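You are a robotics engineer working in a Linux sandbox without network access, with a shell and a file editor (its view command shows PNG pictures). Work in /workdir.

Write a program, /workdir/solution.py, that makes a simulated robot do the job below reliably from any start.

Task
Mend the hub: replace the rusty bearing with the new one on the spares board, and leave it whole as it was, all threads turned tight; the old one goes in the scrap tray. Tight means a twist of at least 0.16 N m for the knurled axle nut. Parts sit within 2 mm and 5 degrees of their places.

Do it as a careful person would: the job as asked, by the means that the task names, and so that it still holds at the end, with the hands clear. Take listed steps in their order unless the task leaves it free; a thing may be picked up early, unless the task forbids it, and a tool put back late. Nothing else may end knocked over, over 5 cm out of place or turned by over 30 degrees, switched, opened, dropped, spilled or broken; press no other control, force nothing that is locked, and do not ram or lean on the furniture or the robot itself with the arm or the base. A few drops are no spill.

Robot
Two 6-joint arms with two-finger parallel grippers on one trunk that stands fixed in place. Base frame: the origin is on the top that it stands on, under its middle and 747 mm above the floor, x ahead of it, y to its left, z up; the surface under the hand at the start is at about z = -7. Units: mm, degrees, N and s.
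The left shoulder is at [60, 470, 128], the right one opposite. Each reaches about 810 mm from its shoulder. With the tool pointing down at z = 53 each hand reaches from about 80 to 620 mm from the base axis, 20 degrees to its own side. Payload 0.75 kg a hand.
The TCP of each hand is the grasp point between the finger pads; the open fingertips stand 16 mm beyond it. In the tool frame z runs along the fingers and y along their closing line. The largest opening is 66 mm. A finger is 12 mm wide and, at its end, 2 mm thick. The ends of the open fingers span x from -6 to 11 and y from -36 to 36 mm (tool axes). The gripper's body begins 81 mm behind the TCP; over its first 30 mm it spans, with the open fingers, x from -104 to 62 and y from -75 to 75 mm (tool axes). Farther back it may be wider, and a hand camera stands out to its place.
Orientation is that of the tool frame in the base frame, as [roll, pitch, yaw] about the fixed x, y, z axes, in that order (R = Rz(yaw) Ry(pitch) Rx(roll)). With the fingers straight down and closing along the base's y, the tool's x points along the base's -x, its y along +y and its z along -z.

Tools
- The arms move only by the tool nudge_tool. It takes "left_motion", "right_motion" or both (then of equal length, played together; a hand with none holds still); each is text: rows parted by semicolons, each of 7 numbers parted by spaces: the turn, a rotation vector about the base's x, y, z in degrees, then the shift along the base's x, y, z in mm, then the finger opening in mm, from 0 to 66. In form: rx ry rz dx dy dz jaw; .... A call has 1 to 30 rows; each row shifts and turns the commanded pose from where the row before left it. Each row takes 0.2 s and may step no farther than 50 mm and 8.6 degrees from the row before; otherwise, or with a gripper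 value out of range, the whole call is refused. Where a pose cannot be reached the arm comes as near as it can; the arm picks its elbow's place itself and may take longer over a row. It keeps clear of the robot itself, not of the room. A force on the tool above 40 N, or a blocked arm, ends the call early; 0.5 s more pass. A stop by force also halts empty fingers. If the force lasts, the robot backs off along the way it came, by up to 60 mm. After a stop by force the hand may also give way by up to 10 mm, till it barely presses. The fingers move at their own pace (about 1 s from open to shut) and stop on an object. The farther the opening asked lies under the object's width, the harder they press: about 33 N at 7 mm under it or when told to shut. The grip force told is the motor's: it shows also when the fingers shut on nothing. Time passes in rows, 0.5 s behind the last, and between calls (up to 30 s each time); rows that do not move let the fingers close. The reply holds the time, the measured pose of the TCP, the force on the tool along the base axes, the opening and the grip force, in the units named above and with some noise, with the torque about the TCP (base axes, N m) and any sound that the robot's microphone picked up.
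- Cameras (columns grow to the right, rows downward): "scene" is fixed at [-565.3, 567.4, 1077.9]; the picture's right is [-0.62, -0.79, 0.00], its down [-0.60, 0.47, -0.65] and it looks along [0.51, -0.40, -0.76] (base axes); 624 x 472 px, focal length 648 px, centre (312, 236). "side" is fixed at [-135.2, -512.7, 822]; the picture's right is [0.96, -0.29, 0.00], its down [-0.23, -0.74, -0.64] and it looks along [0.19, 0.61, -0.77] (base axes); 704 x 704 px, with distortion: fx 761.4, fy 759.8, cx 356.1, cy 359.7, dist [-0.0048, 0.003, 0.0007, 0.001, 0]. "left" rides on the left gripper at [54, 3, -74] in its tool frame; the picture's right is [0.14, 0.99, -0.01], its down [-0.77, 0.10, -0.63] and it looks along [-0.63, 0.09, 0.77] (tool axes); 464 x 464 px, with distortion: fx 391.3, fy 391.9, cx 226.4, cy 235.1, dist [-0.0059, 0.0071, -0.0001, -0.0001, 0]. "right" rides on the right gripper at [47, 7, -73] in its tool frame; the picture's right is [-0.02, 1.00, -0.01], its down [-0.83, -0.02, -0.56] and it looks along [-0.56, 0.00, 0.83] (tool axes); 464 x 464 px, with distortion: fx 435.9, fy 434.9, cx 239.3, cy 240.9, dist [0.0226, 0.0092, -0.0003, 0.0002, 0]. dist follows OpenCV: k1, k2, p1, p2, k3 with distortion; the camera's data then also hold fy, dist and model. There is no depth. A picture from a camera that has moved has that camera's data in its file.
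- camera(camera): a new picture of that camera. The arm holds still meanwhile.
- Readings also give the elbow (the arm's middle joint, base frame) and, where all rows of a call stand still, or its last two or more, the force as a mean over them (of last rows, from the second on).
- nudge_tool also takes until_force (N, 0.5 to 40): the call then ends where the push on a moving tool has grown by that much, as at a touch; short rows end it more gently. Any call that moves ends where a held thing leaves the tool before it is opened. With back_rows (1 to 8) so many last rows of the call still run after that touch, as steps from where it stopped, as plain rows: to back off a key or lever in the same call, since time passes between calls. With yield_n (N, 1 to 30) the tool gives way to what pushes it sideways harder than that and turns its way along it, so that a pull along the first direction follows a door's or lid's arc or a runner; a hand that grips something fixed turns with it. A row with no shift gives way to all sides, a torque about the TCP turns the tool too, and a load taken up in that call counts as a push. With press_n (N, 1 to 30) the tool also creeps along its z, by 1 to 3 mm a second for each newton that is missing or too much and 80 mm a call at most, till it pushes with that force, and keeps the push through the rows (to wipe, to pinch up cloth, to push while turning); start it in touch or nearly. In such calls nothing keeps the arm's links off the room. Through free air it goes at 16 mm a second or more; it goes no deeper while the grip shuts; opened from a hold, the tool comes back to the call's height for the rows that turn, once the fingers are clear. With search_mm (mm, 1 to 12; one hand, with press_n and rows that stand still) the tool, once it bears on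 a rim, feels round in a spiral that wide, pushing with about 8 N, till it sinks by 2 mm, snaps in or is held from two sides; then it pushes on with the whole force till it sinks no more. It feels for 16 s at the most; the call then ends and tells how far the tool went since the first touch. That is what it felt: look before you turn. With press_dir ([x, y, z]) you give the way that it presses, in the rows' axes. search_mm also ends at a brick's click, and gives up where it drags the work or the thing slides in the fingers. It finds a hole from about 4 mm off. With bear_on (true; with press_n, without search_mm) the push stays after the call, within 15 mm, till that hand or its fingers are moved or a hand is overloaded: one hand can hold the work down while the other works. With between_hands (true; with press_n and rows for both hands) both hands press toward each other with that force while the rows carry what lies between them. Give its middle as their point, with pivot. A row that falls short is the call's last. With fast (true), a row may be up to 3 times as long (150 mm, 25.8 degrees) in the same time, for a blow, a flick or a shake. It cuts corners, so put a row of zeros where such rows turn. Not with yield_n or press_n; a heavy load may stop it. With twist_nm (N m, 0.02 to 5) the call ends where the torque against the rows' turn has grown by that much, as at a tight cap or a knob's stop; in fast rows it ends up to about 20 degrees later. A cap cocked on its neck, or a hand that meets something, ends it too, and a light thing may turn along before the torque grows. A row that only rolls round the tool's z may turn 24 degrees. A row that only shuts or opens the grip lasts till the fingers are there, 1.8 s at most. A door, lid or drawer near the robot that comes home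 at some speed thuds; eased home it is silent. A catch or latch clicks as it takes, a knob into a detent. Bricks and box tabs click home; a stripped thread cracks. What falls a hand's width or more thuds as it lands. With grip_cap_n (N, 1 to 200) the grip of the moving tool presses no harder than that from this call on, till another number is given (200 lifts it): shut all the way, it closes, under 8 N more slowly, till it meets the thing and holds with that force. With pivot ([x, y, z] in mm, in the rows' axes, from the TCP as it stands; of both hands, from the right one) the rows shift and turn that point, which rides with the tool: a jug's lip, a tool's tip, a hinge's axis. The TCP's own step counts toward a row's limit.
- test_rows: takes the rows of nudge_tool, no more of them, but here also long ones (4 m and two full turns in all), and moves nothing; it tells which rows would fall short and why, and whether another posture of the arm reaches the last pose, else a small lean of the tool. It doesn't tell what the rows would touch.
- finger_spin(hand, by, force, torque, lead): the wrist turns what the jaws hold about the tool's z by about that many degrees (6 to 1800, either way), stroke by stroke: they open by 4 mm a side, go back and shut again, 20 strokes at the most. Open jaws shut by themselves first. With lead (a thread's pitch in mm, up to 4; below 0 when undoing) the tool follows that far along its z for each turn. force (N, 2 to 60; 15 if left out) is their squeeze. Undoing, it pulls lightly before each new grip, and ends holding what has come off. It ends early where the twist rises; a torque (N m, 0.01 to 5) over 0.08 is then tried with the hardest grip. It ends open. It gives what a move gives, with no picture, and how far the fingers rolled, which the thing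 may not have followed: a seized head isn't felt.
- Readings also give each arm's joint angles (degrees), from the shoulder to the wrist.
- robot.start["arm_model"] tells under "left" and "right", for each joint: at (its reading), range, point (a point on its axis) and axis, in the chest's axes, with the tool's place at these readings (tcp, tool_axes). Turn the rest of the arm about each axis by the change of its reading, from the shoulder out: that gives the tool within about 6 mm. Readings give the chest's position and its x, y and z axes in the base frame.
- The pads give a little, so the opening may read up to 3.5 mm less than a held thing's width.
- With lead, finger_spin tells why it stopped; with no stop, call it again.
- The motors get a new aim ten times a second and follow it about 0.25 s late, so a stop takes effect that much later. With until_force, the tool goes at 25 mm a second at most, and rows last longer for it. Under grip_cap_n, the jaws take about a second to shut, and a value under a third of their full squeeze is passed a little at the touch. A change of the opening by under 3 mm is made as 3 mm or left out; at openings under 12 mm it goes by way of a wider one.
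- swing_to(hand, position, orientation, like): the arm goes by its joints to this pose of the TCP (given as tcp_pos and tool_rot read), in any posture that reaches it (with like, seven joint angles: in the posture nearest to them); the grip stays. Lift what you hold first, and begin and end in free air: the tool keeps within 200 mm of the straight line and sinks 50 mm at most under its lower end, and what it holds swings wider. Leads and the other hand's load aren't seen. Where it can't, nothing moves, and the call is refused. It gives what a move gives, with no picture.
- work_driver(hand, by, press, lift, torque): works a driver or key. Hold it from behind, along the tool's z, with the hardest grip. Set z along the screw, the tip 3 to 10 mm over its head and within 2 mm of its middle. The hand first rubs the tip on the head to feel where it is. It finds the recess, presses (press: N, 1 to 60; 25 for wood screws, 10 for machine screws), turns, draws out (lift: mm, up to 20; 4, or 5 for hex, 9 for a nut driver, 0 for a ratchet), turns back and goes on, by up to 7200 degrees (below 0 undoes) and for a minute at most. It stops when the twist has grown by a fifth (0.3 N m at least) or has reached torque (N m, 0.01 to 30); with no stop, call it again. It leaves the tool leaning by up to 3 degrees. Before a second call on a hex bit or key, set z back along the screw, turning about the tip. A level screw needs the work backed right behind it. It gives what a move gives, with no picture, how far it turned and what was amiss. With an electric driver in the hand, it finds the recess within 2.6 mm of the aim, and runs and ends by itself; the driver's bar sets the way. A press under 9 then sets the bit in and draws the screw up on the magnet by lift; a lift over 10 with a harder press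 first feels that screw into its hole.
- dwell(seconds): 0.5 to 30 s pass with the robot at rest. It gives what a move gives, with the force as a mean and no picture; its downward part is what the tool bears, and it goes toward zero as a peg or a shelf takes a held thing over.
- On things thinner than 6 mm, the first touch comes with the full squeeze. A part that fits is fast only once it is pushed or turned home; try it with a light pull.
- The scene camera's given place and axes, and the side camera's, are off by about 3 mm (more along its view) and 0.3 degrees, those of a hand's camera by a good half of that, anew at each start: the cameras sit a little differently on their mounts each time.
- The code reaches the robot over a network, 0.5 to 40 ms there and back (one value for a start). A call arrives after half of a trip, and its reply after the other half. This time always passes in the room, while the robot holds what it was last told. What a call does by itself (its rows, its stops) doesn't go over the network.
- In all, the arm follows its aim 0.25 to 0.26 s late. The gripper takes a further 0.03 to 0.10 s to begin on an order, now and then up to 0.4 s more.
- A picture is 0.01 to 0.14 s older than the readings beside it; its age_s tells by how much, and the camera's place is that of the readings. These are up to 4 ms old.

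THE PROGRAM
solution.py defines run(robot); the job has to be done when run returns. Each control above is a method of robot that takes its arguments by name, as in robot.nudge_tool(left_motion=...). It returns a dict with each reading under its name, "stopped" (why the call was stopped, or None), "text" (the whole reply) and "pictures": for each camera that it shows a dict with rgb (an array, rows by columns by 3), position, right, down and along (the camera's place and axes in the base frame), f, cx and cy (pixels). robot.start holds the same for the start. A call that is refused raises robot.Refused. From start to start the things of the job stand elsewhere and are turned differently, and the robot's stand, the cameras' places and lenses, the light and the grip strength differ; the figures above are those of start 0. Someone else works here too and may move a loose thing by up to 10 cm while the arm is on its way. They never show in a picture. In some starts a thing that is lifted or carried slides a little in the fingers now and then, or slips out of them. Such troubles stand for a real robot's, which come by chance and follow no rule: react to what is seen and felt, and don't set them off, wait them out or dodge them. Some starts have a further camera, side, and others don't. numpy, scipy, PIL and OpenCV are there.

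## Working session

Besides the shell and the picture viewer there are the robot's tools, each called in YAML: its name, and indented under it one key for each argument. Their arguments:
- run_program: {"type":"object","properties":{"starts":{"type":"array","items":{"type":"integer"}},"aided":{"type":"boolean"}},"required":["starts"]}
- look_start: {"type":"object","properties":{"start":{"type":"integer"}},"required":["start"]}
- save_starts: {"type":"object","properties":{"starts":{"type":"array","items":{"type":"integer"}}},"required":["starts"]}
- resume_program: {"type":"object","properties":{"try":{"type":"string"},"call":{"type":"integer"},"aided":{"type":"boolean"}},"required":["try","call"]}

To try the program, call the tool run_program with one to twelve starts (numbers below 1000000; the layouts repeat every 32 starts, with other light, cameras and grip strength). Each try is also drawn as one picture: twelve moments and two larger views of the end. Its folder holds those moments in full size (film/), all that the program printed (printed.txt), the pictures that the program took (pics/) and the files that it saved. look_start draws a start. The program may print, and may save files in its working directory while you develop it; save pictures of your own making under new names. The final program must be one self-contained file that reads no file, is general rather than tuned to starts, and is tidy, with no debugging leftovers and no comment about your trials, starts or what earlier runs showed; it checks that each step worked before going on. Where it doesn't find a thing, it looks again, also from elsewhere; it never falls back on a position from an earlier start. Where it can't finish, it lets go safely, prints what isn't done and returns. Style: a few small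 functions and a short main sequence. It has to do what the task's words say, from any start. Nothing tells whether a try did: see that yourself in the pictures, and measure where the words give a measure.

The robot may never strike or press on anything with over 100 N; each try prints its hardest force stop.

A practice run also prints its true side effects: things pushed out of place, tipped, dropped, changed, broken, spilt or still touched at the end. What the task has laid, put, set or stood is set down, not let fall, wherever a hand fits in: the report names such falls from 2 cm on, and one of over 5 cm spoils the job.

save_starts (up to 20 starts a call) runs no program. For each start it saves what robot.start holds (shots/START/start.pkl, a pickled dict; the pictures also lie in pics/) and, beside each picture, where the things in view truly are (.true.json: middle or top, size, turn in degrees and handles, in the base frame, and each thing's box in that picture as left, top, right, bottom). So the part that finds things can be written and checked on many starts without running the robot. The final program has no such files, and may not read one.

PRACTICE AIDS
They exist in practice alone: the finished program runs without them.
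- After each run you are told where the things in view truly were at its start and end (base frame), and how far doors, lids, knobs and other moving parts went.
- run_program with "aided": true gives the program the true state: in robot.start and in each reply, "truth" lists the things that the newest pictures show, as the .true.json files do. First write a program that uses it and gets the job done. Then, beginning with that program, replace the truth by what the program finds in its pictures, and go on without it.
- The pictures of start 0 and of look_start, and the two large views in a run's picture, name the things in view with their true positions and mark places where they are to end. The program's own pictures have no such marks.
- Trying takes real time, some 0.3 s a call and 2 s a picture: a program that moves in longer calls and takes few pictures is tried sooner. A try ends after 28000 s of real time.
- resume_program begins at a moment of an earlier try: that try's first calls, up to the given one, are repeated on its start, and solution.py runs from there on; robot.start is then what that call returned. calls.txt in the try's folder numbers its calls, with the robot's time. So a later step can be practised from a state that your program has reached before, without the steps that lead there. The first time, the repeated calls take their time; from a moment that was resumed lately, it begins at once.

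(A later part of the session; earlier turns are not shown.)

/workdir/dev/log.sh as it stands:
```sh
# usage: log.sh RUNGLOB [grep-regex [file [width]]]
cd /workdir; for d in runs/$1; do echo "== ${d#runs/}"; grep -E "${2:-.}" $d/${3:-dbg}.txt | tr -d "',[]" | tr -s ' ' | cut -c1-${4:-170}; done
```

run_program:
  starts: [59,39,54,5,25,41,45,55,61]
  aided: true

```text
start 59: the program ran to its end; ended at 990 s after 723 calls; force stops 0; side effects: none; picture: runs/045_start59/film.png
truly, at the start (base frame, mm): axle stand middle [191.0, 0.0, 61.0], turned -109.0 degrees; hub shell middle [191.0, 0.0, 71.0], turned -109.0 degrees; bearing middle [213.0, -192.0, 0.0], turned 22.0 degrees; dust cap middle [191.0, 0.0, 113.0], turned -109.0 degrees; knurled axle nut middle [191.0, 0.0, 126.0], turned -109.0 degrees; rusty bearing middle [191.0, 0.0, 103.0], turned -109.0 degrees; scrap tray top [86.0, 216.0, -5.0], turned 113.0 degrees; hub leaflet middle [401.0, 117.0, 123.0], turned -71.0 degrees; spares board middle [205.0, -241.0, -6.0], turned -112.0 degrees; scrap tray middle [86.0, 216.0, 2.0], turned -67.0 degrees; orange t-shirt middle [330.0, 524.0, 23.0], its own corners (two of the hem, then the upper outer ends) [[304.0, 606.0, -8.0], [333.0, 532.0, -8.0], [239.0, 463.0, -8.0], [396.0, 590.0, -8.0]], the middle of its top edge [314.0, 431.0, -7.0], 21% lying open
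truly, at the end (base frame, mm): axle stand middle [192.0, 1.0, 61.0], turned -110.0 degrees; hub shell middle [192.0, 1.0, 72.0], turned -115.0 degrees; bearing middle [192.0, 1.0, 103.0], turned 68.0 degrees; dust cap middle [193.0, 1.0, 113.0], turned -120.0 degrees; knurled axle nut middle [192.0, 1.0, 126.0], turned 145.0 degrees; rusty bearing middle [79.0, 219.0, -1.0], turned -137.0 degrees; scrap tray top [86.0, 216.0, -5.0], turned 113.0 degrees; orange t-shirt middle [330.0, 524.0, 23.0], its own corners (two of the hem, then the upper outer ends) [[304.0, 606.0, -8.0], [333.0, 532.0, -8.0], [239.0, 463.0, -8.0], [396.0, 590.0, -8.0]], the middle of its top edge [314.0, 431.0, -7.0], 21% lying open; spares board middle [205.0, -241.0, -6.0], turned -112.0 degrees; hub leaflet middle [401.0, 117.0, 123.0], turned -71.0 degrees
The hub is mended, and the rusty bearing is in the scrap tray.

start 39: the program ran to its end; ended at 1299 s after 1024 calls; force stops 0; side effects: none; picture: runs/045_start39/film.png
truly, at the start (base frame, mm): axle stand middle [118.0, 0.0, 67.0], turned -81.0 degrees; bearing middle [81.0, -286.0, -1.0], turned -135.0 degrees; hub shell middle [118.0, 0.0, 78.0], turned -81.0 degrees; bearing middle [118.0, 0.0, 111.0], turned -81.0 degrees; dust cap middle [118.0, 0.0, 122.0], turned -81.0 degrees; knurled axle nut middle [118.0, 0.0, 136.0], turned 151.0 degrees; scrap tray top [34.0, 216.0, -2.0], turned 80.0 degrees; hub leaflet middle [349.0, 53.0, 126.0], turned -101.0 degrees; spares board middle [159.0, -197.0, -2.0], turned -51.0 degrees; orange t-shirt middle [289.0, 510.0, 26.0], its own corners (two of the hem, then the upper outer ends) [[263.0, 593.0, -5.0], [292.0, 519.0, -5.0], [197.0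, 450.0, -5.0], [355.0, 576.0, -5.0]], the middle of its top edge [273.0, 418.0, -4.0], 21% lying open; scrap tray middle [34.0, 216.0, 4.0], turned -100.0 degrees
truly, at the end (base frame, mm): axle stand middle [119.0, 2.0, 67.0], turned -79.0 degrees; hub shell middle [119.0, 2.0, 78.0], turned -78.0 degrees; bearing middle [119.0, 2.0, 111.0], turned -78.0 degrees; dust cap middle [119.0, 2.0, 122.0], turned -78.0 degrees; knurled axle nut middle [119.0, 2.0, 135.0], turned 24.0 degrees; rusty bearing middle [53.0, 204.0, 3.0], turned -61.0 degrees; scrap tray top [37.0, 219.0, -2.0], turned 80.0 degrees; orange t-shirt middle [289.0, 510.0, 26.0], its own corners (two of the hem, then the upper outer ends) [[263.0, 593.0, -5.0], [292.0, 519.0, -5.0], [197.0, 450.0, -5.0], [355.0, 576.0, -5.0]], the middle of its top edge [273.0, 418.0, -4.0], 21% lying open; spares board middle [159.0, -197.0, -2.0], turned -51.0 degrees; hub leaflet middle [349.0, 53.0, 126.0], turned -101.0 degrees
The hub is mended, and the rusty bearing is in the scrap tray.

start 54: the program ran to its end; ended at 934 s after 717 calls; force stops 0; side effects: none; picture: runs/045_start54/film.png
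truly, at the start (base frame, mm): axle stand middle [139.0, -29.0, 65.0], turned -69.0 degrees; hub shell middle [139.0, -29.0, 76.0], turned -69.0 degrees; bearing middle [108.0, -203.0, 5.0], turned -136.0 degrees; dust cap middle [139.0, -29.0, 120.0], turned -69.0 degrees; knurled axle nut middle [139.0, -29.0, 135.0], turned 154.0 degrees; rusty bearing middle [139.0, -29.0, 109.0], turned -69.0 degrees; scrap tray top [10.0, 292.0, -3.0], turned 87.0 degrees; hub leaflet middle [407.0, 96.0, 125.0], turned -73.0 degrees; spares board middle [129.0, -226.0, -3.0], turned -103.0 degrees; scrap tray middle [10.0, 292.0, 3.0], turned -93.0 degrees
truly, at the end (base frame, mm): axle stand middle [141.0, -30.0, 65.0], turned -71.0 degrees; hub shell middle [141.0, -30.0, 76.0], turned -63.0 degrees; bearing middle [141.0, -30.0, 109.0], turned -134.0 degrees; dust cap middle [141.0, -30.0, 120.0], turned -68.0 degrees; knurled axle nut middle [141.0, -30.0, 133.0], turned 39.0 degrees; rusty bearing middle [20.0, 288.0, 2.0], turned -49.0 degrees; scrap tray top [10.0, 292.0, -3.0], turned 87.0 degrees; orange t-shirt middle [291.0, 549.0, 25.0], its own corners (two of the hem, then the upper outer ends) [[259.0, 629.0, -6.0], [293.0, 558.0, -6.0], [205.0, 481.0, -6.0], [352.0, 620.0, -6.0]], the middle of its top edge [282.0, 455.0, -5.0], 21% lying open; hub leaflet middle [407.0, 96.0, 125.0], turned -73.0 degrees; spares board middle [129.0, -226.0, -3.0], turned -102.0 degrees
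The hub is mended, and the rusty bearing is in the scrap tray.

start 5: the program ran to its end; ended at 2214 s after 824 calls; force stops 0; side effects: none; picture: runs/045_start5/film.png
truly, at the start (base frame, mm): axle stand middle [147.0, 40.0, 75.0], turned -103.0 degrees; bearing middle [12.0, -276.0, 3.0], turned -176.0 degrees; hub shell middle [147.0, 40.0, 87.0], turned -103.0 degrees; bearing middle [147.0, 40.0, 121.0], turned -103.0 degrees; dust cap middle [147.0, 40.0, 132.0], turned -103.0 degrees; knurled axle nut middle [147.0, 40.0, 147.0], turned -178.0 degrees; scrap tray top [88.0, 210.0, 2.0], turned 89.0 degrees; orange t-shirt middle [448.0, 411.0, 30.0], its own corners (two of the hem, then the upper outer ends) [[451.0, 498.0, 0.0], [453.0, 418.0, 0.0], [341.0, 385.0, -1.0], [532.0, 452.0, -1.0]], the middle of its top edge [402.0, 329.0, 0.0], 21% lying open; hub leaflet middle [389.0, 37.0, 131.0], turned -88.0 degrees; scrap tray middle [88.0, 210.0, 9.0], turned -91.0 degrees; spares board middle [65.0, -305.0, 2.0], turned -42.0 degrees
truly, at the end (base frame, mm): axle stand middle [161.0, 49.0, 75.0], turned -89.0 degrees; bearing middle [12.0, -276.0, 3.0], turned -176.0 degrees; spacer tube middle [161.0, 49.0, 87.0], turned -89.0 degrees; hub shell middle [191.0, 285.0, 26.0], turned -54.0 degrees; dust cap middle [-68.0, 159.0, 5.0], turned -123.0 degrees; knurled axle nut middle [237.0, 147.0, 5.0], turned 70.0 degrees; rusty bearing middle [161.0, 49.0, 53.0], turned -89.0 degrees; scrap tray top [88.0, 210.0, 2.0], turned 89.0 degrees; orange t-shirt middle [448.0, 411.0, 30.0], its own corners (two of the hem, then the upper outer ends) [[451.0, 498.0, 0.0], [453.0, 418.0, 0.0], [341.0, 385.0, -1.0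], [532.0, 452.0, -1.0]], the middle of its top edge [402.0, 329.0, 0.0], 21% lying open; spares board middle [65.0, -305.0, 2.0], turned -42.0 degrees
Stopped because the hub shell is not to be seen. Not done: remove hub shell, remove spacer tube, remove rusty bearing, mount new bearing, mount spacer tube, mount hub shell, mount dust cap, mount axle nut.

start 25: the program ran to its end; ended at 1278 s after 1016 calls; force stops 0; side effects: none; picture: runs/045_start25/film.png
truly, at the start (base frame, mm): axle stand middle [171.0, -46.0, 71.0], turned 86.0 degrees; bearing middle [76.0, 322.0, 3.0], turned 116.0 degrees; hub shell middle [171.0, -46.0, 82.0], turned 86.0 degrees; bearing middle [171.0, -46.0, 115.0], turned 86.0 degrees; dust cap middle [171.0, -46.0, 126.0], turned 86.0 degrees; knurled axle nut middle [171.0, -46.0, 139.0], turned 86.0 degrees; scrap tray top [14.0, -199.0, 1.0], turned -116.0 degrees; spares board middle [150.0, 245.0, 2.0], turned 83.0 degrees; scrap tray middle [14.0, -199.0, 8.0], turned 64.0 degrees
truly, at the end (base frame, mm): axle stand middle [171.0, -46.0, 71.0], turned 86.0 degrees; spacer tube middle [172.0, -46.0, 82.0], turned 77.0 degrees; hub shell middle [171.0, -46.0, 82.0], turned 87.0 degrees; bearing middle [171.0, -46.0, 115.0], turned 87.0 degrees; dust cap middle [172.0, -46.0, 126.0], turned 82.0 degrees; knurled axle nut middle [171.0, -46.0, 139.0], turned 57.0 degrees; rusty bearing middle [20.0, -211.0, 6.0], turned 149.0 degrees; scrap tray top [11.0, -203.0, 1.0], turned -116.0 degrees; spares board middle [150.0, 245.0, 2.0], turned 83.0 degrees
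The hub is mended, and the rusty bearing is in the scrap tray.

start 41: the program ran to its end; ended at 1346 s after 1090 calls; force stops 0; side effects: none; picture: runs/045_start41/film.png
truly, at the start (base frame, mm): axle stand middle [167.0, 61.0, 75.0], turned -94.0 degrees; bearing middle [40.0, -294.0, 1.0], turned 20.0 degrees; hub shell middle [167.0, 61.0, 87.0], turned -94.0 degrees; bearing middle [167.0, 61.0, 122.0], turned -94.0 degrees; dust cap middle [167.0, 61.0, 134.0], turned -94.0 degrees; knurled axle nut middle [167.0, 61.0, 150.0], turned 16.0 degrees; scrap tray top [90.0, 253.0, 0.0], turned 66.0 degrees; orange t-shirt middle [376.0, 450.0, 28.0], its own corners (two of the hem, then the upper outer ends) [[365.0, 536.0, -2.0], [381.0, 458.0, -2.0], [276.0, 406.0, -3.0], [452.0, 504.0, -3.0]], the middle of its top edge [345.0, 361.0, -2.0], 21% lying open; scrap tray middle [90.0, 253.0, 7.0], turned -114.0 degrees; spares board middle [115.0, -250.0, 0.0], turned -59.0 degrees
truly, at the end (base frame, mm): axle stand middle [171.0, 64.0, 75.0], turned -90.0 degrees; hub shell middle [171.0, 64.0, 87.0], turned -76.0 degrees; bearing middle [171.0, 64.0, 122.0], turned -76.0 degrees; dust cap middle [171.0, 64.0, 134.0], turned -83.0 degrees; knurled axle nut middle [171.0, 64.0, 148.0], turned 26.0 degrees; rusty bearing middle [82.0, 260.0, 5.0], turned -12.0 degrees; scrap tray top [92.0, 247.0, 0.0], turned 67.0 degrees; orange t-shirt middle [376.0, 450.0, 28.0], its own corners (two of the hem, then the upper outer ends) [[365.0, 536.0, -2.0], [381.0, 458.0, -2.0], [276.0, 406.0, -3.0], [452.0, 504.0, -3.0]], the middle of its top edge [345.0, 361.0, -2.0], 21% lying open; spares board middle [115.0, -250.0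, 0.0], turned -59.0 degrees; scrap tray middle [92.0, 247.0, 7.0], turned -113.0 degrees; hub leaflet middle [378.0, -42.0, 129.0], turned -91.0 degrees
The hub is mended, and the rusty bearing is in the scrap tray.

start 45: the program ran to its end; ended at 889 s after 691 calls; force stops 0; side effects: none; picture: runs/045_start45/film.png
truly, at the start (base frame, mm): axle stand middle [132.0, 46.0, 72.0], turned -53.0 degrees; hub shell middle [132.0, 46.0, 84.0], turned -53.0 degrees; bearing middle [209.0, -228.0, 10.0], turned -138.0 degrees; dust cap middle [132.0, 46.0, 130.0], turned -53.0 degrees; knurled axle nut middle [132.0, 46.0, 146.0], turned 165.0 degrees; rusty bearing middle [132.0, 46.0, 118.0], turned -53.0 degrees; scrap tray top [144.0, 214.0, 0.0], turned 94.0 degrees; hub leaflet middle [494.0, 27.0, 129.0], turned -93.0 degrees; orange t-shirt middle [412.0, 505.0, 29.0], its own corners (two of the hem, then the upper outer ends) [[386.0, 587.0, -2.0], [415.0, 513.0, -2.0], [321.0, 444.0, -3.0], [478.0, 571.0, -3.0]], the middle of its top edge [396.0, 412.0, -2.0], 21% lying open; spares board middle [193.0, -223.0, 1.0], turned -77.0 degrees; scrap tray middle [144.0, 214.0, 7.0], turned -86.0 degrees
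truly, at the end (base frame, mm): axle stand middle [132.0, 46.0, 72.0], turned -53.0 degrees; hub shell middle [132.0, 46.0, 84.0], turned -51.0 degrees; bearing middle [132.0, 46.0, 118.0], turned -108.0 degrees; dust cap middle [132.0, 47.0, 130.0], turned -46.0 degrees; knurled axle nut middle [132.0, 46.0, 143.0], turned -26.0 degrees; rusty bearing middle [129.0, 220.0, 5.0], turned -76.0 degrees; scrap tray top [144.0, 214.0, 0.0], turned 94.0 degrees; orange t-shirt middle [412.0, 505.0, 29.0], its own corners (two of the hem, then the upper outer ends) [[386.0, 587.0, -2.0], [415.0, 513.0, -2.0], [321.0, 444.0, -3.0], [478.0, 571.0, -3.0]], the middle of its top edge [396.0, 412.0, -2.0], 21% lying open; spares board middle [195.0, -224.0, 1.0], turned -77.0 degrees; scrap tray middle [144.0, 214.0, 7.0], turned -86.0 degrees
The hub is mended, and the rusty bearing is in the scrap tray.

start 55: the program ran to its end; ended at 1012 s after 772 calls; force stops 0; side effects: none; picture: runs/045_start55/film.png
truly, at the start (base frame, mm): axle stand middle [180.0, 53.0, 72.0], turned -103.0 degrees; hub shell middle [180.0, 53.0, 83.0], turned -103.0 degrees; bearing middle [81.0, -230.0, 9.0], turned -107.0 degrees; dust cap middle [180.0, 53.0, 129.0], turned -103.0 degrees; knurled axle nut middle [180.0, 53.0, 142.0], turned -103.0 degrees; rusty bearing middle [180.0, 53.0, 117.0], turned -103.0 degrees; scrap tray top [124.0, 203.0, 0.0], turned 84.0 degrees; hub leaflet middle [430.0, -61.0, 129.0], turned -88.0 degrees; scrap tray middle [124.0, 203.0, 7.0], turned -96.0 degrees; spares board middle [91.0, -259.0, 0.0], turned -74.0 degrees; orange t-shirt middle [495.0, 436.0, 29.0], its own corners (two of the hem, then the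 upper outer ends) [[494.0, 522.0, -2.0], [500.0, 443.0, -2.0], [390.0, 404.0, -2.0], [577.0, 480.0, -2.0]], the middle of its top edge [453.0, 351.0, -1.0], 21% lying open
truly, at the end (base frame, mm): axle stand middle [185.0, 56.0, 72.0], turned -99.0 degrees; hub shell middle [185.0, 55.0, 83.0], turned -92.0 degrees; bearing middle [185.0, 56.0, 117.0], turned -94.0 degrees; dust cap middle [185.0, 56.0, 129.0], turned 89.0 degrees; knurled axle nut middle [185.0, 56.0, 142.0], turned -99.0 degrees; rusty bearing middle [128.0, 203.0, 5.0], turned -115.0 degrees; scrap tray top [124.0, 203.0, 0.0], turned 84.0 degrees; orange t-shirt middle [495.0, 436.0, 29.0], its own corners (two of the hem, then the upper outer ends) [[494.0, 522.0, -2.0], [500.0, 443.0, -2.0], [390.0, 404.0, -2.0], [577.0, 480.0, -2.0]], the middle of its top edge [453.0, 351.0, -1.0], 21% lying open; spares board middle [90.0, -260.0, 0.0], turned -74.0 degrees; scrap tray middle [124.0, 203.0, 7.0], turned -96.0 degrees; hub leaflet middle [430.0, -61.0, 129.0], turned -88.0 degrees
The hub is mended, and the rusty bearing is in the scrap tray.

start 61: the program ran to its end; ended at 1159 s after 948 calls; force stops 0; side effects: none; picture: runs/045_start61/film.png
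truly, at the start (base frame, mm): axle stand middle [171.0, -84.0, 64.0], turned -17.0 degrees; bearing middle [117.0, -301.0, -2.0], turned 144.0 degrees; hub shell middle [171.0, -84.0, 76.0], turned -17.0 degrees; bearing middle [171.0, -84.0, 107.0], turned -17.0 degrees; dust cap middle [171.0, -84.0, 118.0], turned -17.0 degrees; knurled axle nut middle [171.0, -84.0, 134.0], turned -21.0 degrees; scrap tray top [152.0, 80.0, -3.0], turned 71.0 degrees; orange t-shirt middle [518.0, 300.0, 25.0], its own corners (two of the hem, then the upper outer ends) [[521.0, 387.0, -5.0], [523.0, 307.0, -6.0], [411.0, 273.0, -6.0], [602.0, 341.0, -6.0]], the middle of its top edge [472.0, 218.0, -5.0], 21% lying open; spares board middle [179.0, -340.0, -3.0], turned -109.0 degrees; hub leaflet middle [418.0, -131.0, 126.0], turned -118.0 degrees
truly, at the end (base frame, mm): axle stand middle [171.0, -84.0, 64.0], turned -17.0 degrees; bearing middle [171.0, -84.0, 44.0], turned 175.0 degrees; hub shell middle [171.0, -84.0, 76.0], turned -20.0 degrees; bearing middle [171.0, -84.0, 107.0], turned -20.0 degrees; dust cap middle [171.0, -84.0, 118.0], turned -17.0 degrees; knurled axle nut middle [171.0, -84.0, 131.0], turned -137.0 degrees; rusty bearing middle [143.0, 79.0, 2.0], turned -10.0 degrees; scrap tray top [149.0, 81.0, -3.0], turned 70.0 degrees; spares board middle [179.0, -340.0, -3.0], turned -109.0 degrees; orange t-shirt middle [518.0, 300.0, 25.0], its own corners (two of the hem, then the upper outer ends) [[521.0, 387.0, -5.0], [523.0, 307.0, -6.0], [411.0, 273.0, -6.0], [602.0, 341.0, -6.0]], the middle of its top edge [472.0, 218.0, -5.0], 21% lying open; hub leaflet middle [418.0, -131.0, 126.0], turned -118.0 degrees
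The hub is mended, and the rusty bearing is in the scrap tray.
```

```bash
cd /workdir; bash dev/log.sh '04[45]_*' 'TROUB|!|Error|travel' dbg 170 | grep -v "torque grew" | sed -E 's/:[0-9]+//g'
```

```text
== 044_start49
357/471 ! right "right hand out of reach approached as far as the arm can: row 4 (row 4: the arm would meet the robots body; short by 4.0 mm and 0.0 degrees)" 188.26 -385
357/471 TROUBLE the right arm was stopped on its way | mount slide_on over_axle fetch pick_up grasp move play
== 045_start25
509/631 TROUBLE the new bearing is no longer where it was | mount slide_on over_axle fetch pick_up
== 045_start39
438/547 ! left stopped in row 3 (left hand): the held thing left the tool; the commanded pose is now the measured one 116.7 6.88 74.84 0.1 -2.4 2.0
438/547 TROUBLE the left arm was stopped on its way | remove take_off lift_clear creep move play
== 045_start41
395/481 travel left 145.38 158.13 167.42 -72. -14. 119. -5. 48. -1. room -7 ends -7 7
751/942 TROUBLE the hub shell does not go on the axle | mount slide_on enter
== 045_start45
== 045_start5
317/406 ! left heard: thud stopped in row 13 (left hand): the held thing left the tool; the commanded pose is now the measured one 247.18 184.1 192.07 1.5 -2.3 2.1
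317/406 TROUBLE the left arm was stopped on its way | remove park put_aside set_down travel play
414/746 TROUBLE the hub shell is not to be seen | remove park fetch find
479/995 travel left -69.25 471.86 196.17 164. -25. 115. 11. 101. -152. room -104 ends 17 55
508/1089 TROUBLE the hub shell is not to be seen | remove park fetch find
609/1462 TROUBLE the hub shell is not to be seen | remove park fetch find
712/1838 TROUBLE the hub shell is not to be seen | remove park fetch find
815/2199 TROUBLE the hub shell is not to be seen | remove park fetch find
== 045_start54
== 045_start55
544/704 TROUBLE the fingers missed the dust cap | mount slide_on over_axle fetch pick_up grasp
== 045_start59
== 045_start61
```

```bash
cd /workdir && wc -l src/* && ls runs | tail -20 && cat src/a_head.py src/b_vision.py
```

```text
  128 src/a_head.py
  170 src/b_vision.py
  218 src/c_arm.py
  156 src/d_bench.py
  241 src/e_find.py
  166 src/f_handle.py
  262 src/g_hub.py
   38 src/y_debug.py
  148 src/z_main.py
 1527 total
040_start22
040_start24
040_start25
040_start27
040_start4
040_start5
040_start7
040_start8
041_start22
042_start22
044_start49
045_start25
045_start39
045_start41
045_start45
045_start5
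045_start54
045_start55
045_start59
045_start61
"""Replace the rusty bearing of a hub that stands on its axle stand, and scrap the old one.

Lengths are in mm, and z counts from the table top. A pose is a 4 x 4 matrix: a tool's has its origin at
the pinch point between the fingertips, a part's in the middle of its underside.
"""
from contextlib import suppress
from dataclasses import dataclass, replace
from functools import cached_property
from itertools import product
from operator import itemgetter

import cv2
import numpy as np
from numpy.linalg import inv, norm
from scipy import ndimage
from scipy.interpolate import CubicSpline
from scipy.optimize import least_squares
from scipy.spatial.transform import Rotation


class Trouble(Exception):
    """A step did not work."""


class NoRoom(Trouble):
    """An arm cannot take a pose."""


# ---------------------------------------------------------------- parts

@dataclass(frozen=True, eq=False)
class Part:
    """A turned part, described by its nominal measures."""
    name: str
    height: float
    solids: list                        # cylinders: radius, from height, to height
    rings: list                         # further circular edges: radius, height
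    colour: str = ''
    patches: list = ()                  # circles that have (+1) or lack (-1) the colour: radius, height, sign
    screens: list = ()                  # cylinders of other parts that hide some of this one
    seat: float = 0                     # height of its underside on the axle
    pinch: float = 0                    # height at which it is gripped
    width: float = 0                    # its width there
    bore: float = 0                     # height at which its close fit on the axle begins

    @property
    def radius(self):
        return max(radius for radius, _, _ in self.solids)

    def solids_of(self, others):
        """The cylinders of other parts on the axle, in this part's frame."""
        return [(radius, low + part.seat - self.seat, high + part.seat - self.seat)
                for part in others for radius, low, high in part.solids]

    def joined(self, others):
        """This part and others on the axle as one."""
        rings = [(radius, height + part.seat - self.seat) for part in others for radius, height in part.rings]
        top = max(part.seat + part.height for part in [self, *others])
        return replace(self, height=top - self.seat, solids=self.solids + self.solids_of(others),
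                       rings=self.rings + rings)


PITCH, LOWER_SEAT, BARREL, FLANGE_TOP, UPPER_SEAT = 2, 48, 80, 111, 114
AXLE = Part('axle', 148, [(20, 30, 36), (10, 36, 48), (5.75, 48, 136.8), (5.85, 136.8, 146), (5, 147, 148.2)], [])
BEARING = Part('bearing', 10, [(16, 0.3, 9.45)], [(6, 9.45), (8.9, 10), (13.45, 10)], 'blue',
               [(10.3, 10, 1), (12.2, 10, 1), (21, 10, -1)], seat=UPPER_SEAT, pinch=7.5, width=32)
RUSTY = replace(BEARING, name='rusty bearing', colour='rust', patches=[(9, 10, 1), (14, 10, 1), (24, 10, -1)], pinch=6.5)
SPACER = Part('spacer tube', 56, [(8.5, 0.3, 55.7)], [(6, 55.7)], seat=58, pinch=48, width=17)
SHELL = Part('hub shell', 64, [(19.4, 0, 7.3), (27.8, 7.3, 10.2), (15, 10.2, 53.8), (27.8, 53.8, 56.7), (19.4, 56.7, 63.6)],
             [], 'red', [(25, 57, 1), (22, 10, 1), (12, 32, 1), (48, 32, -1)], seat=54, pinch=62.5, width=39, bore=60)
CAP = Part('dust cap', 13, [(17, 0.3, 3.2), (10.3, 3.2, 12.6)], [(6.3, 12.6)], seat=124, pinch=9, width=20)
NUT = Part('axle nut', 12, [(13.6, 0.3, 11.8)], [(6.3, 11.8)], seat=137, pinch=6.5, width=26.5)
NUT_TRAVEL = replace(NUT, solids=[(13.6, 0, 21)])
TRAY = Part('scrap tray', 21, [(70, 0, 21)], [], 'yellow', [(15, 4, 1), (30, 4, 1), (44, 12, 1), (72, 12, -1)])


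# ---------------------------------------------------------------- geometry

def turn(vector):
    return cv2.Rodrigues(np.asarray(vector, float))[0]


def frame(place=(0, 0, 0), rotation=np.eye(3)):
    pose = np.eye(4)
    pose[:3, :3], pose[:3, 3] = rotation, place
    return pose


def upright(place, yaw=0):
    return frame(place, turn([0, 0, np.radians(yaw)]))


def pointing(place, yaw, lean=0):
    """The tool pose that points down at a place, with the camera facing along yaw and lowered by lean."""
    return upright(place, yaw) @ frame(rotation=turn([0, np.radians(180 - lean), 0]))


def gap(pose, other):
    """The shift and the rotation vector that lead from the other pose to this one."""
    return np.r_[pose[:3, 3] - other[:3, 3], Rotation.from_matrix(pose[:3, :3] @ other[:3, :3].T).as_rotvec()]


def shifted(pose, step):
    return frame(pose[:3, 3] + step[:3], turn(step[3:]) @ pose[:3, :3])


def raised(pose, height):
    return frame([0, 0, height]) @ pose


def withdrawn(pose, distance):
    return pose @ frame([0, 0, -distance])


def apply(pose, points):
    return np.asarray(points) @ pose[:3, :3].T + pose[:3, 3]


def circle(radius, height, count):
    angle = np.arange(count) * 2 * np.pi / count
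    return np.c_[radius * np.cos(angle), radius * np.sin(angle), np.full(count, height)]


def lattice(reach, step):
    """Shifts that fill a box of the given half sizes."""
    return np.array(list(product(*(np.arange(-(half // step), half // step + 1) * step for half in reach))))


# ---------------------------------------------------------------- seeing

def ramp(value, low, high):
    return np.clip((value - low) / (high - low), 0, 1)


class View:
    """A picture, the pose of its camera, and which of its pixels count."""

    def __init__(self, picture, pose):
        self.lens, self.pose = picture, pose
        self.rgb = np.asarray(picture['rgb'], np.float32)
        self.tones = cv2.GaussianBlur(20 * np.sqrt(self.rgb + 10), (0, 0), 0.7)
        self.clear = np.pad(np.ones(np.subtract(self.rgb.shape[:2], 8), np.float32), 4)

    def hide(self, corners):
        """Disregard the pixels that a convex body covers."""
        cv2.fillConvexPoly(self.clear, cv2.convexHull(self.project(corners).astype(np.int32)), 0)

    def project(self, points):
        lens, local = self.lens, apply(inv(self.pose), points)
        x, y = (np.clip(local[..., k] / np.maximum(local[..., 2], 1), -3, 3) for k in (0, 1))
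        k1, k2, p1, p2, k3 = lens.get('dist', np.zeros(5))
        r = np.minimum(x * x + y * y, 1)
        bulge = 1 + r * (k1 + r * (k2 + r * k3))
        x, y = x * bulge + 2 * p1 * x * y + p2 * (r + 2 * x * x), y * bulge + 2 * p2 * x * y + p1 * (r + 2 * y * y)
        return np.stack([lens['f'] * x + lens['cx'], lens.get('fy', lens['f']) * y + lens['cy']], -1)

    @staticmethod
    def sample(image, pixels):
        return cv2.remap(image, pixels.astype(np.float32), None, cv2.INTER_LINEAR)

    @cached_property
    def hues(self):
        """Logarithms of red over green, of blue over green, and of green."""
        red, green, blue = np.log(cv2.GaussianBlur(self.rgb, (0, 0), 0.7) + 12).transpose(2, 0, 1)
        return red - green, blue - green, green

    def colour(self, name):
        """How much each pixel looks like the named colour, from 0 to 1."""
        red, blue, light = self.hues
        table = [np.median(hue[2 * red + blue <= np.percentile(2 * red + blue, 20)]) for hue in self.hues]
        return self.clear * {
            'red': ramp(red, 0.4, 0.7) * ramp(blue + 0.4 * red, -0.12, 0),
            'rust': ramp(red - blue, 0.03, 0.13) * ramp(abs(red - 0.3), 0.35, 0.25) * ramp(blue, -0.55, -0.4),
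            'yellow': ramp(blue, -0.5, -0.8) * ramp(red, 0.45, 0.3),
            'blue': ramp(blue, 0.12, 0.28) * ramp(blue - red, 0.2, 0.4),
            'bare': (red < 0.55 * table[0]) & (abs(blue - table[1]) < 0.14) & (light > table[2] - 0.7),
            'white': (red > 0.5 * table[0]) & (abs(blue) < 0.3) & (light > table[2] + 0.1),
        }[name]

    @cached_property
    def grain(self):
        """The way the edges run at each pixel, as a vector of the doubled angle that is 1 long on a clear edge."""
        dx, dy = (cv2.Sobel(self.tones, -1, *order, scale=1 / 8) for order in ((1, 0), (0, 1)))
        tensor = np.dstack([term.sum(2) for term in (dx * dx - dy * dy, 2 * dx * dy, dx * dx + dy * dy)])
        tensor = cv2.GaussianBlur(tensor, (0, 0), 1.5)
        return tensor[..., :2] / (tensor[..., 2:] + 3 * np.median(tensor[..., 2]) + 4)

    def edges(self, pixels, normals, reach):
        """The nearest clear edge along each normal: its pixel and a weight."""
        along = np.arange(-reach - 1, reach + 1.01, 0.5)
        tones = self.sample(self.tones, pixels[:, None] + along[:, None] * normals[:, None])
        slope = norm(tones[:, 2:] - tones[:, :-2], axis=2)
        before, here, after, along = slope[:, :-2], slope[:, 1:-1], slope[:, 2:], along[2:-2]
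        merit = ((here > before) & (here >= after)) * np.sqrt(here) * np.exp(-(along / reach) ** 2)
        best = np.arange(len(pixels)), merit.argmax(1)
        bend = np.minimum(before[best] - 2 * here[best] + after[best], -1e-6)
        offset = along[best[1]] + np.clip((before[best] - after[best]) / (4 * bend), -0.5, 0.5)
        weight = ramp(here[best], 3, 14) * (merit[best] > 0) * self.sample(self.clear, pixels[None])[0]
        return pixels + offset[:, None] * normals, weight


def unhidden(points, solids, eye):
    """Which of the points the eye sees past the cylinders."""
    seen, ray = np.ones(len(points), bool), eye - points
    for radius, bottom, top in solids:
        ends = (np.array([[bottom + 0.02], [top - 0.02]]) - points[:, 2]) / ray[:, 2]
        first, last = np.maximum(ends.min(0), 0), np.minimum(ends.max(0), 1)
        nearest = np.clip(-(points * ray)[:, :2].sum(1) / (ray * ray)[:, :2].sum(1), first, last)
        seen &= (last <= first) | (norm((points + nearest[:, None] * ray)[:, :2], axis=1) > radius - 0.01)
    return seen


def outline(view, part, pose, size):
    """Points on the visible edges of the part, in its own frame, and the edges' normals in the picture."""
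    eye = apply(inv(pose), view.pose[:3, 3]) / size
    rims = [(radius, height) for radius, *heights in part.solids for height in heights] + list(part.rings)
    points = [circle(radius, height, int(4 * radius) + 16) for radius, height in rims]
    ways = [np.cross([0, 0, 1], ring) for ring in points]
    for (radius, bottom, top), side in product(part.solids, (-1, 1)):
        angle = np.arctan2(eye[1], eye[0]) + side * np.arccos(min(1, radius / norm(eye[:2])))
        heights = np.arange(bottom + 0.1, top, 2)
        points.append([(radius * np.cos(angle), radius * np.sin(angle), height) for height in heights])
        ways.append([(0, 0, 10)] * len(heights))
    points, ways = np.vstack(points), np.vstack(ways)
    seen = unhidden(points, [*part.solids, *part.screens], eye)
    points, ways = points[seen] * size, ways[seen] / 100
    normals = (view.project(apply(pose, points + ways)) - view.project(apply(pose, points)))[:, ::-1] * [1, -1]
    return points, normals / norm(normals, axis=1, keepdims=True)


def edge_match(view, part, pose, size, shifts):
    """For each shift of the pose, how well the picture's edges run along the part's."""
    points, normals = outline(view, part, pose, size)
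    thin = slice(None, None, len(points) // 120 + 1)
    (x, y), pixels = normals[thin].T, view.project(apply(pose, points[thin]) + shifts[:, None])
    seen = view.sample(view.clear, pixels)
    total = ((view.sample(view.grain, pixels) * np.c_[x * x - y * y, 2 * x * y]).sum(2) * seen).sum(1)
    return np.maximum(total, 0) / np.maximum(seen.sum(1), 0.6 * len(x))


def colour_match(view, part, pose, size, shifts):
    """For each shift of the pose, how well the part's colour shows on it and ends around it."""
    colour, shares = view.colour(part.colour), []
    for wanted in (1, -1):
        points = np.vstack([circle(radius, height, 16) for radius, height, sign in part.patches if sign == wanted])
        pixels = view.project(apply(pose, points * size) + shifts[:, None])
        seen = np.maximum(view.sample(view.clear, pixels).mean(1), 0.5)
        shares.append(view.sample(colour, pixels).mean(1) / seen)
    return shares[0] * (1 - 0.8 * shares[1])


def match(view, part, pose, size, shifts=np.zeros((1, 3))):
    score = edge_match(view, part, pose, size, shifts)
    return score * np.sqrt(colour_match(view, part, pose, size, shifts)) if part.colour else score


def search(view, part, pose, size, reach, depth=0):
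    """The best matching pose within a reach sideways and a depth along the line of sight."""
    sight = apply(pose, [0, 0, part.height * size]) - view.pose[:3, 3]
    step = max(norm(sight) / 140, reach / 80)
    deeper = np.linspace(-depth, depth, 9 if depth else 1)[:, None, None]
    shifts, peaks = lattice((reach, reach, 0), step), [np.zeros(3)]
    for measure in (match, colour_match) if part.colour else (match,):
        rough = measure(view, part, pose, size, shifts)
        for _ in range(3):
            peaks.append(shifts[rough.argmax()])
            rough[norm(shifts - peaks[-1], axis=1) < 3.5 * step] = -1
    close = np.reshape([peak + lattice((3, 3, 0), 0.375) * step + deeper * (sight + peak) / norm(sight + peak)
                        for peak in np.unique(peaks, axis=0)], (-1, 3))
    return frame(close[match(view, part, pose, size, close).argmax()]) @ pose


def fit(view, part, pose, size, play, reaches=(6, 4, 3, 2)):
    """Refine a pose on the picture's edges; play is the likely error of x, y, z (mm) and the tilt (degrees)."""
    middle = frame([0, 0, part.height * size])
    spread = np.r_[play[:3], np.radians([play[3]] * 2)]

    def moved(change):
        shift, tilt = np.split(np.r_[change * spread, 0], 2)
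        return frame(shift) @ pose @ middle @ frame(rotation=turn(tilt)) @ inv(middle)

    def misfit(change):
        across = ((view.project(apply(moved(change), points)) - found) * normals).sum(1) * 3 / reach
        return np.r_[weight * np.sign(across) * np.sqrt(np.log1p(across ** 2)) / 2, change]

    change = np.zeros(5)
    for reach in reaches:
        points, normals = outline(view, part, moved(change), size)
        found, weight = view.edges(view.project(apply(moved(change), points)), normals, reach)
        change = least_squares(misfit, change, max_nfev=12).x
    return moved(change)


def camera_pose(picture):
    axes = np.transpose([picture['right'], picture['down'], picture['along']])
    return frame(picture['position'], Rotation.from_matrix(axes).as_matrix())
```

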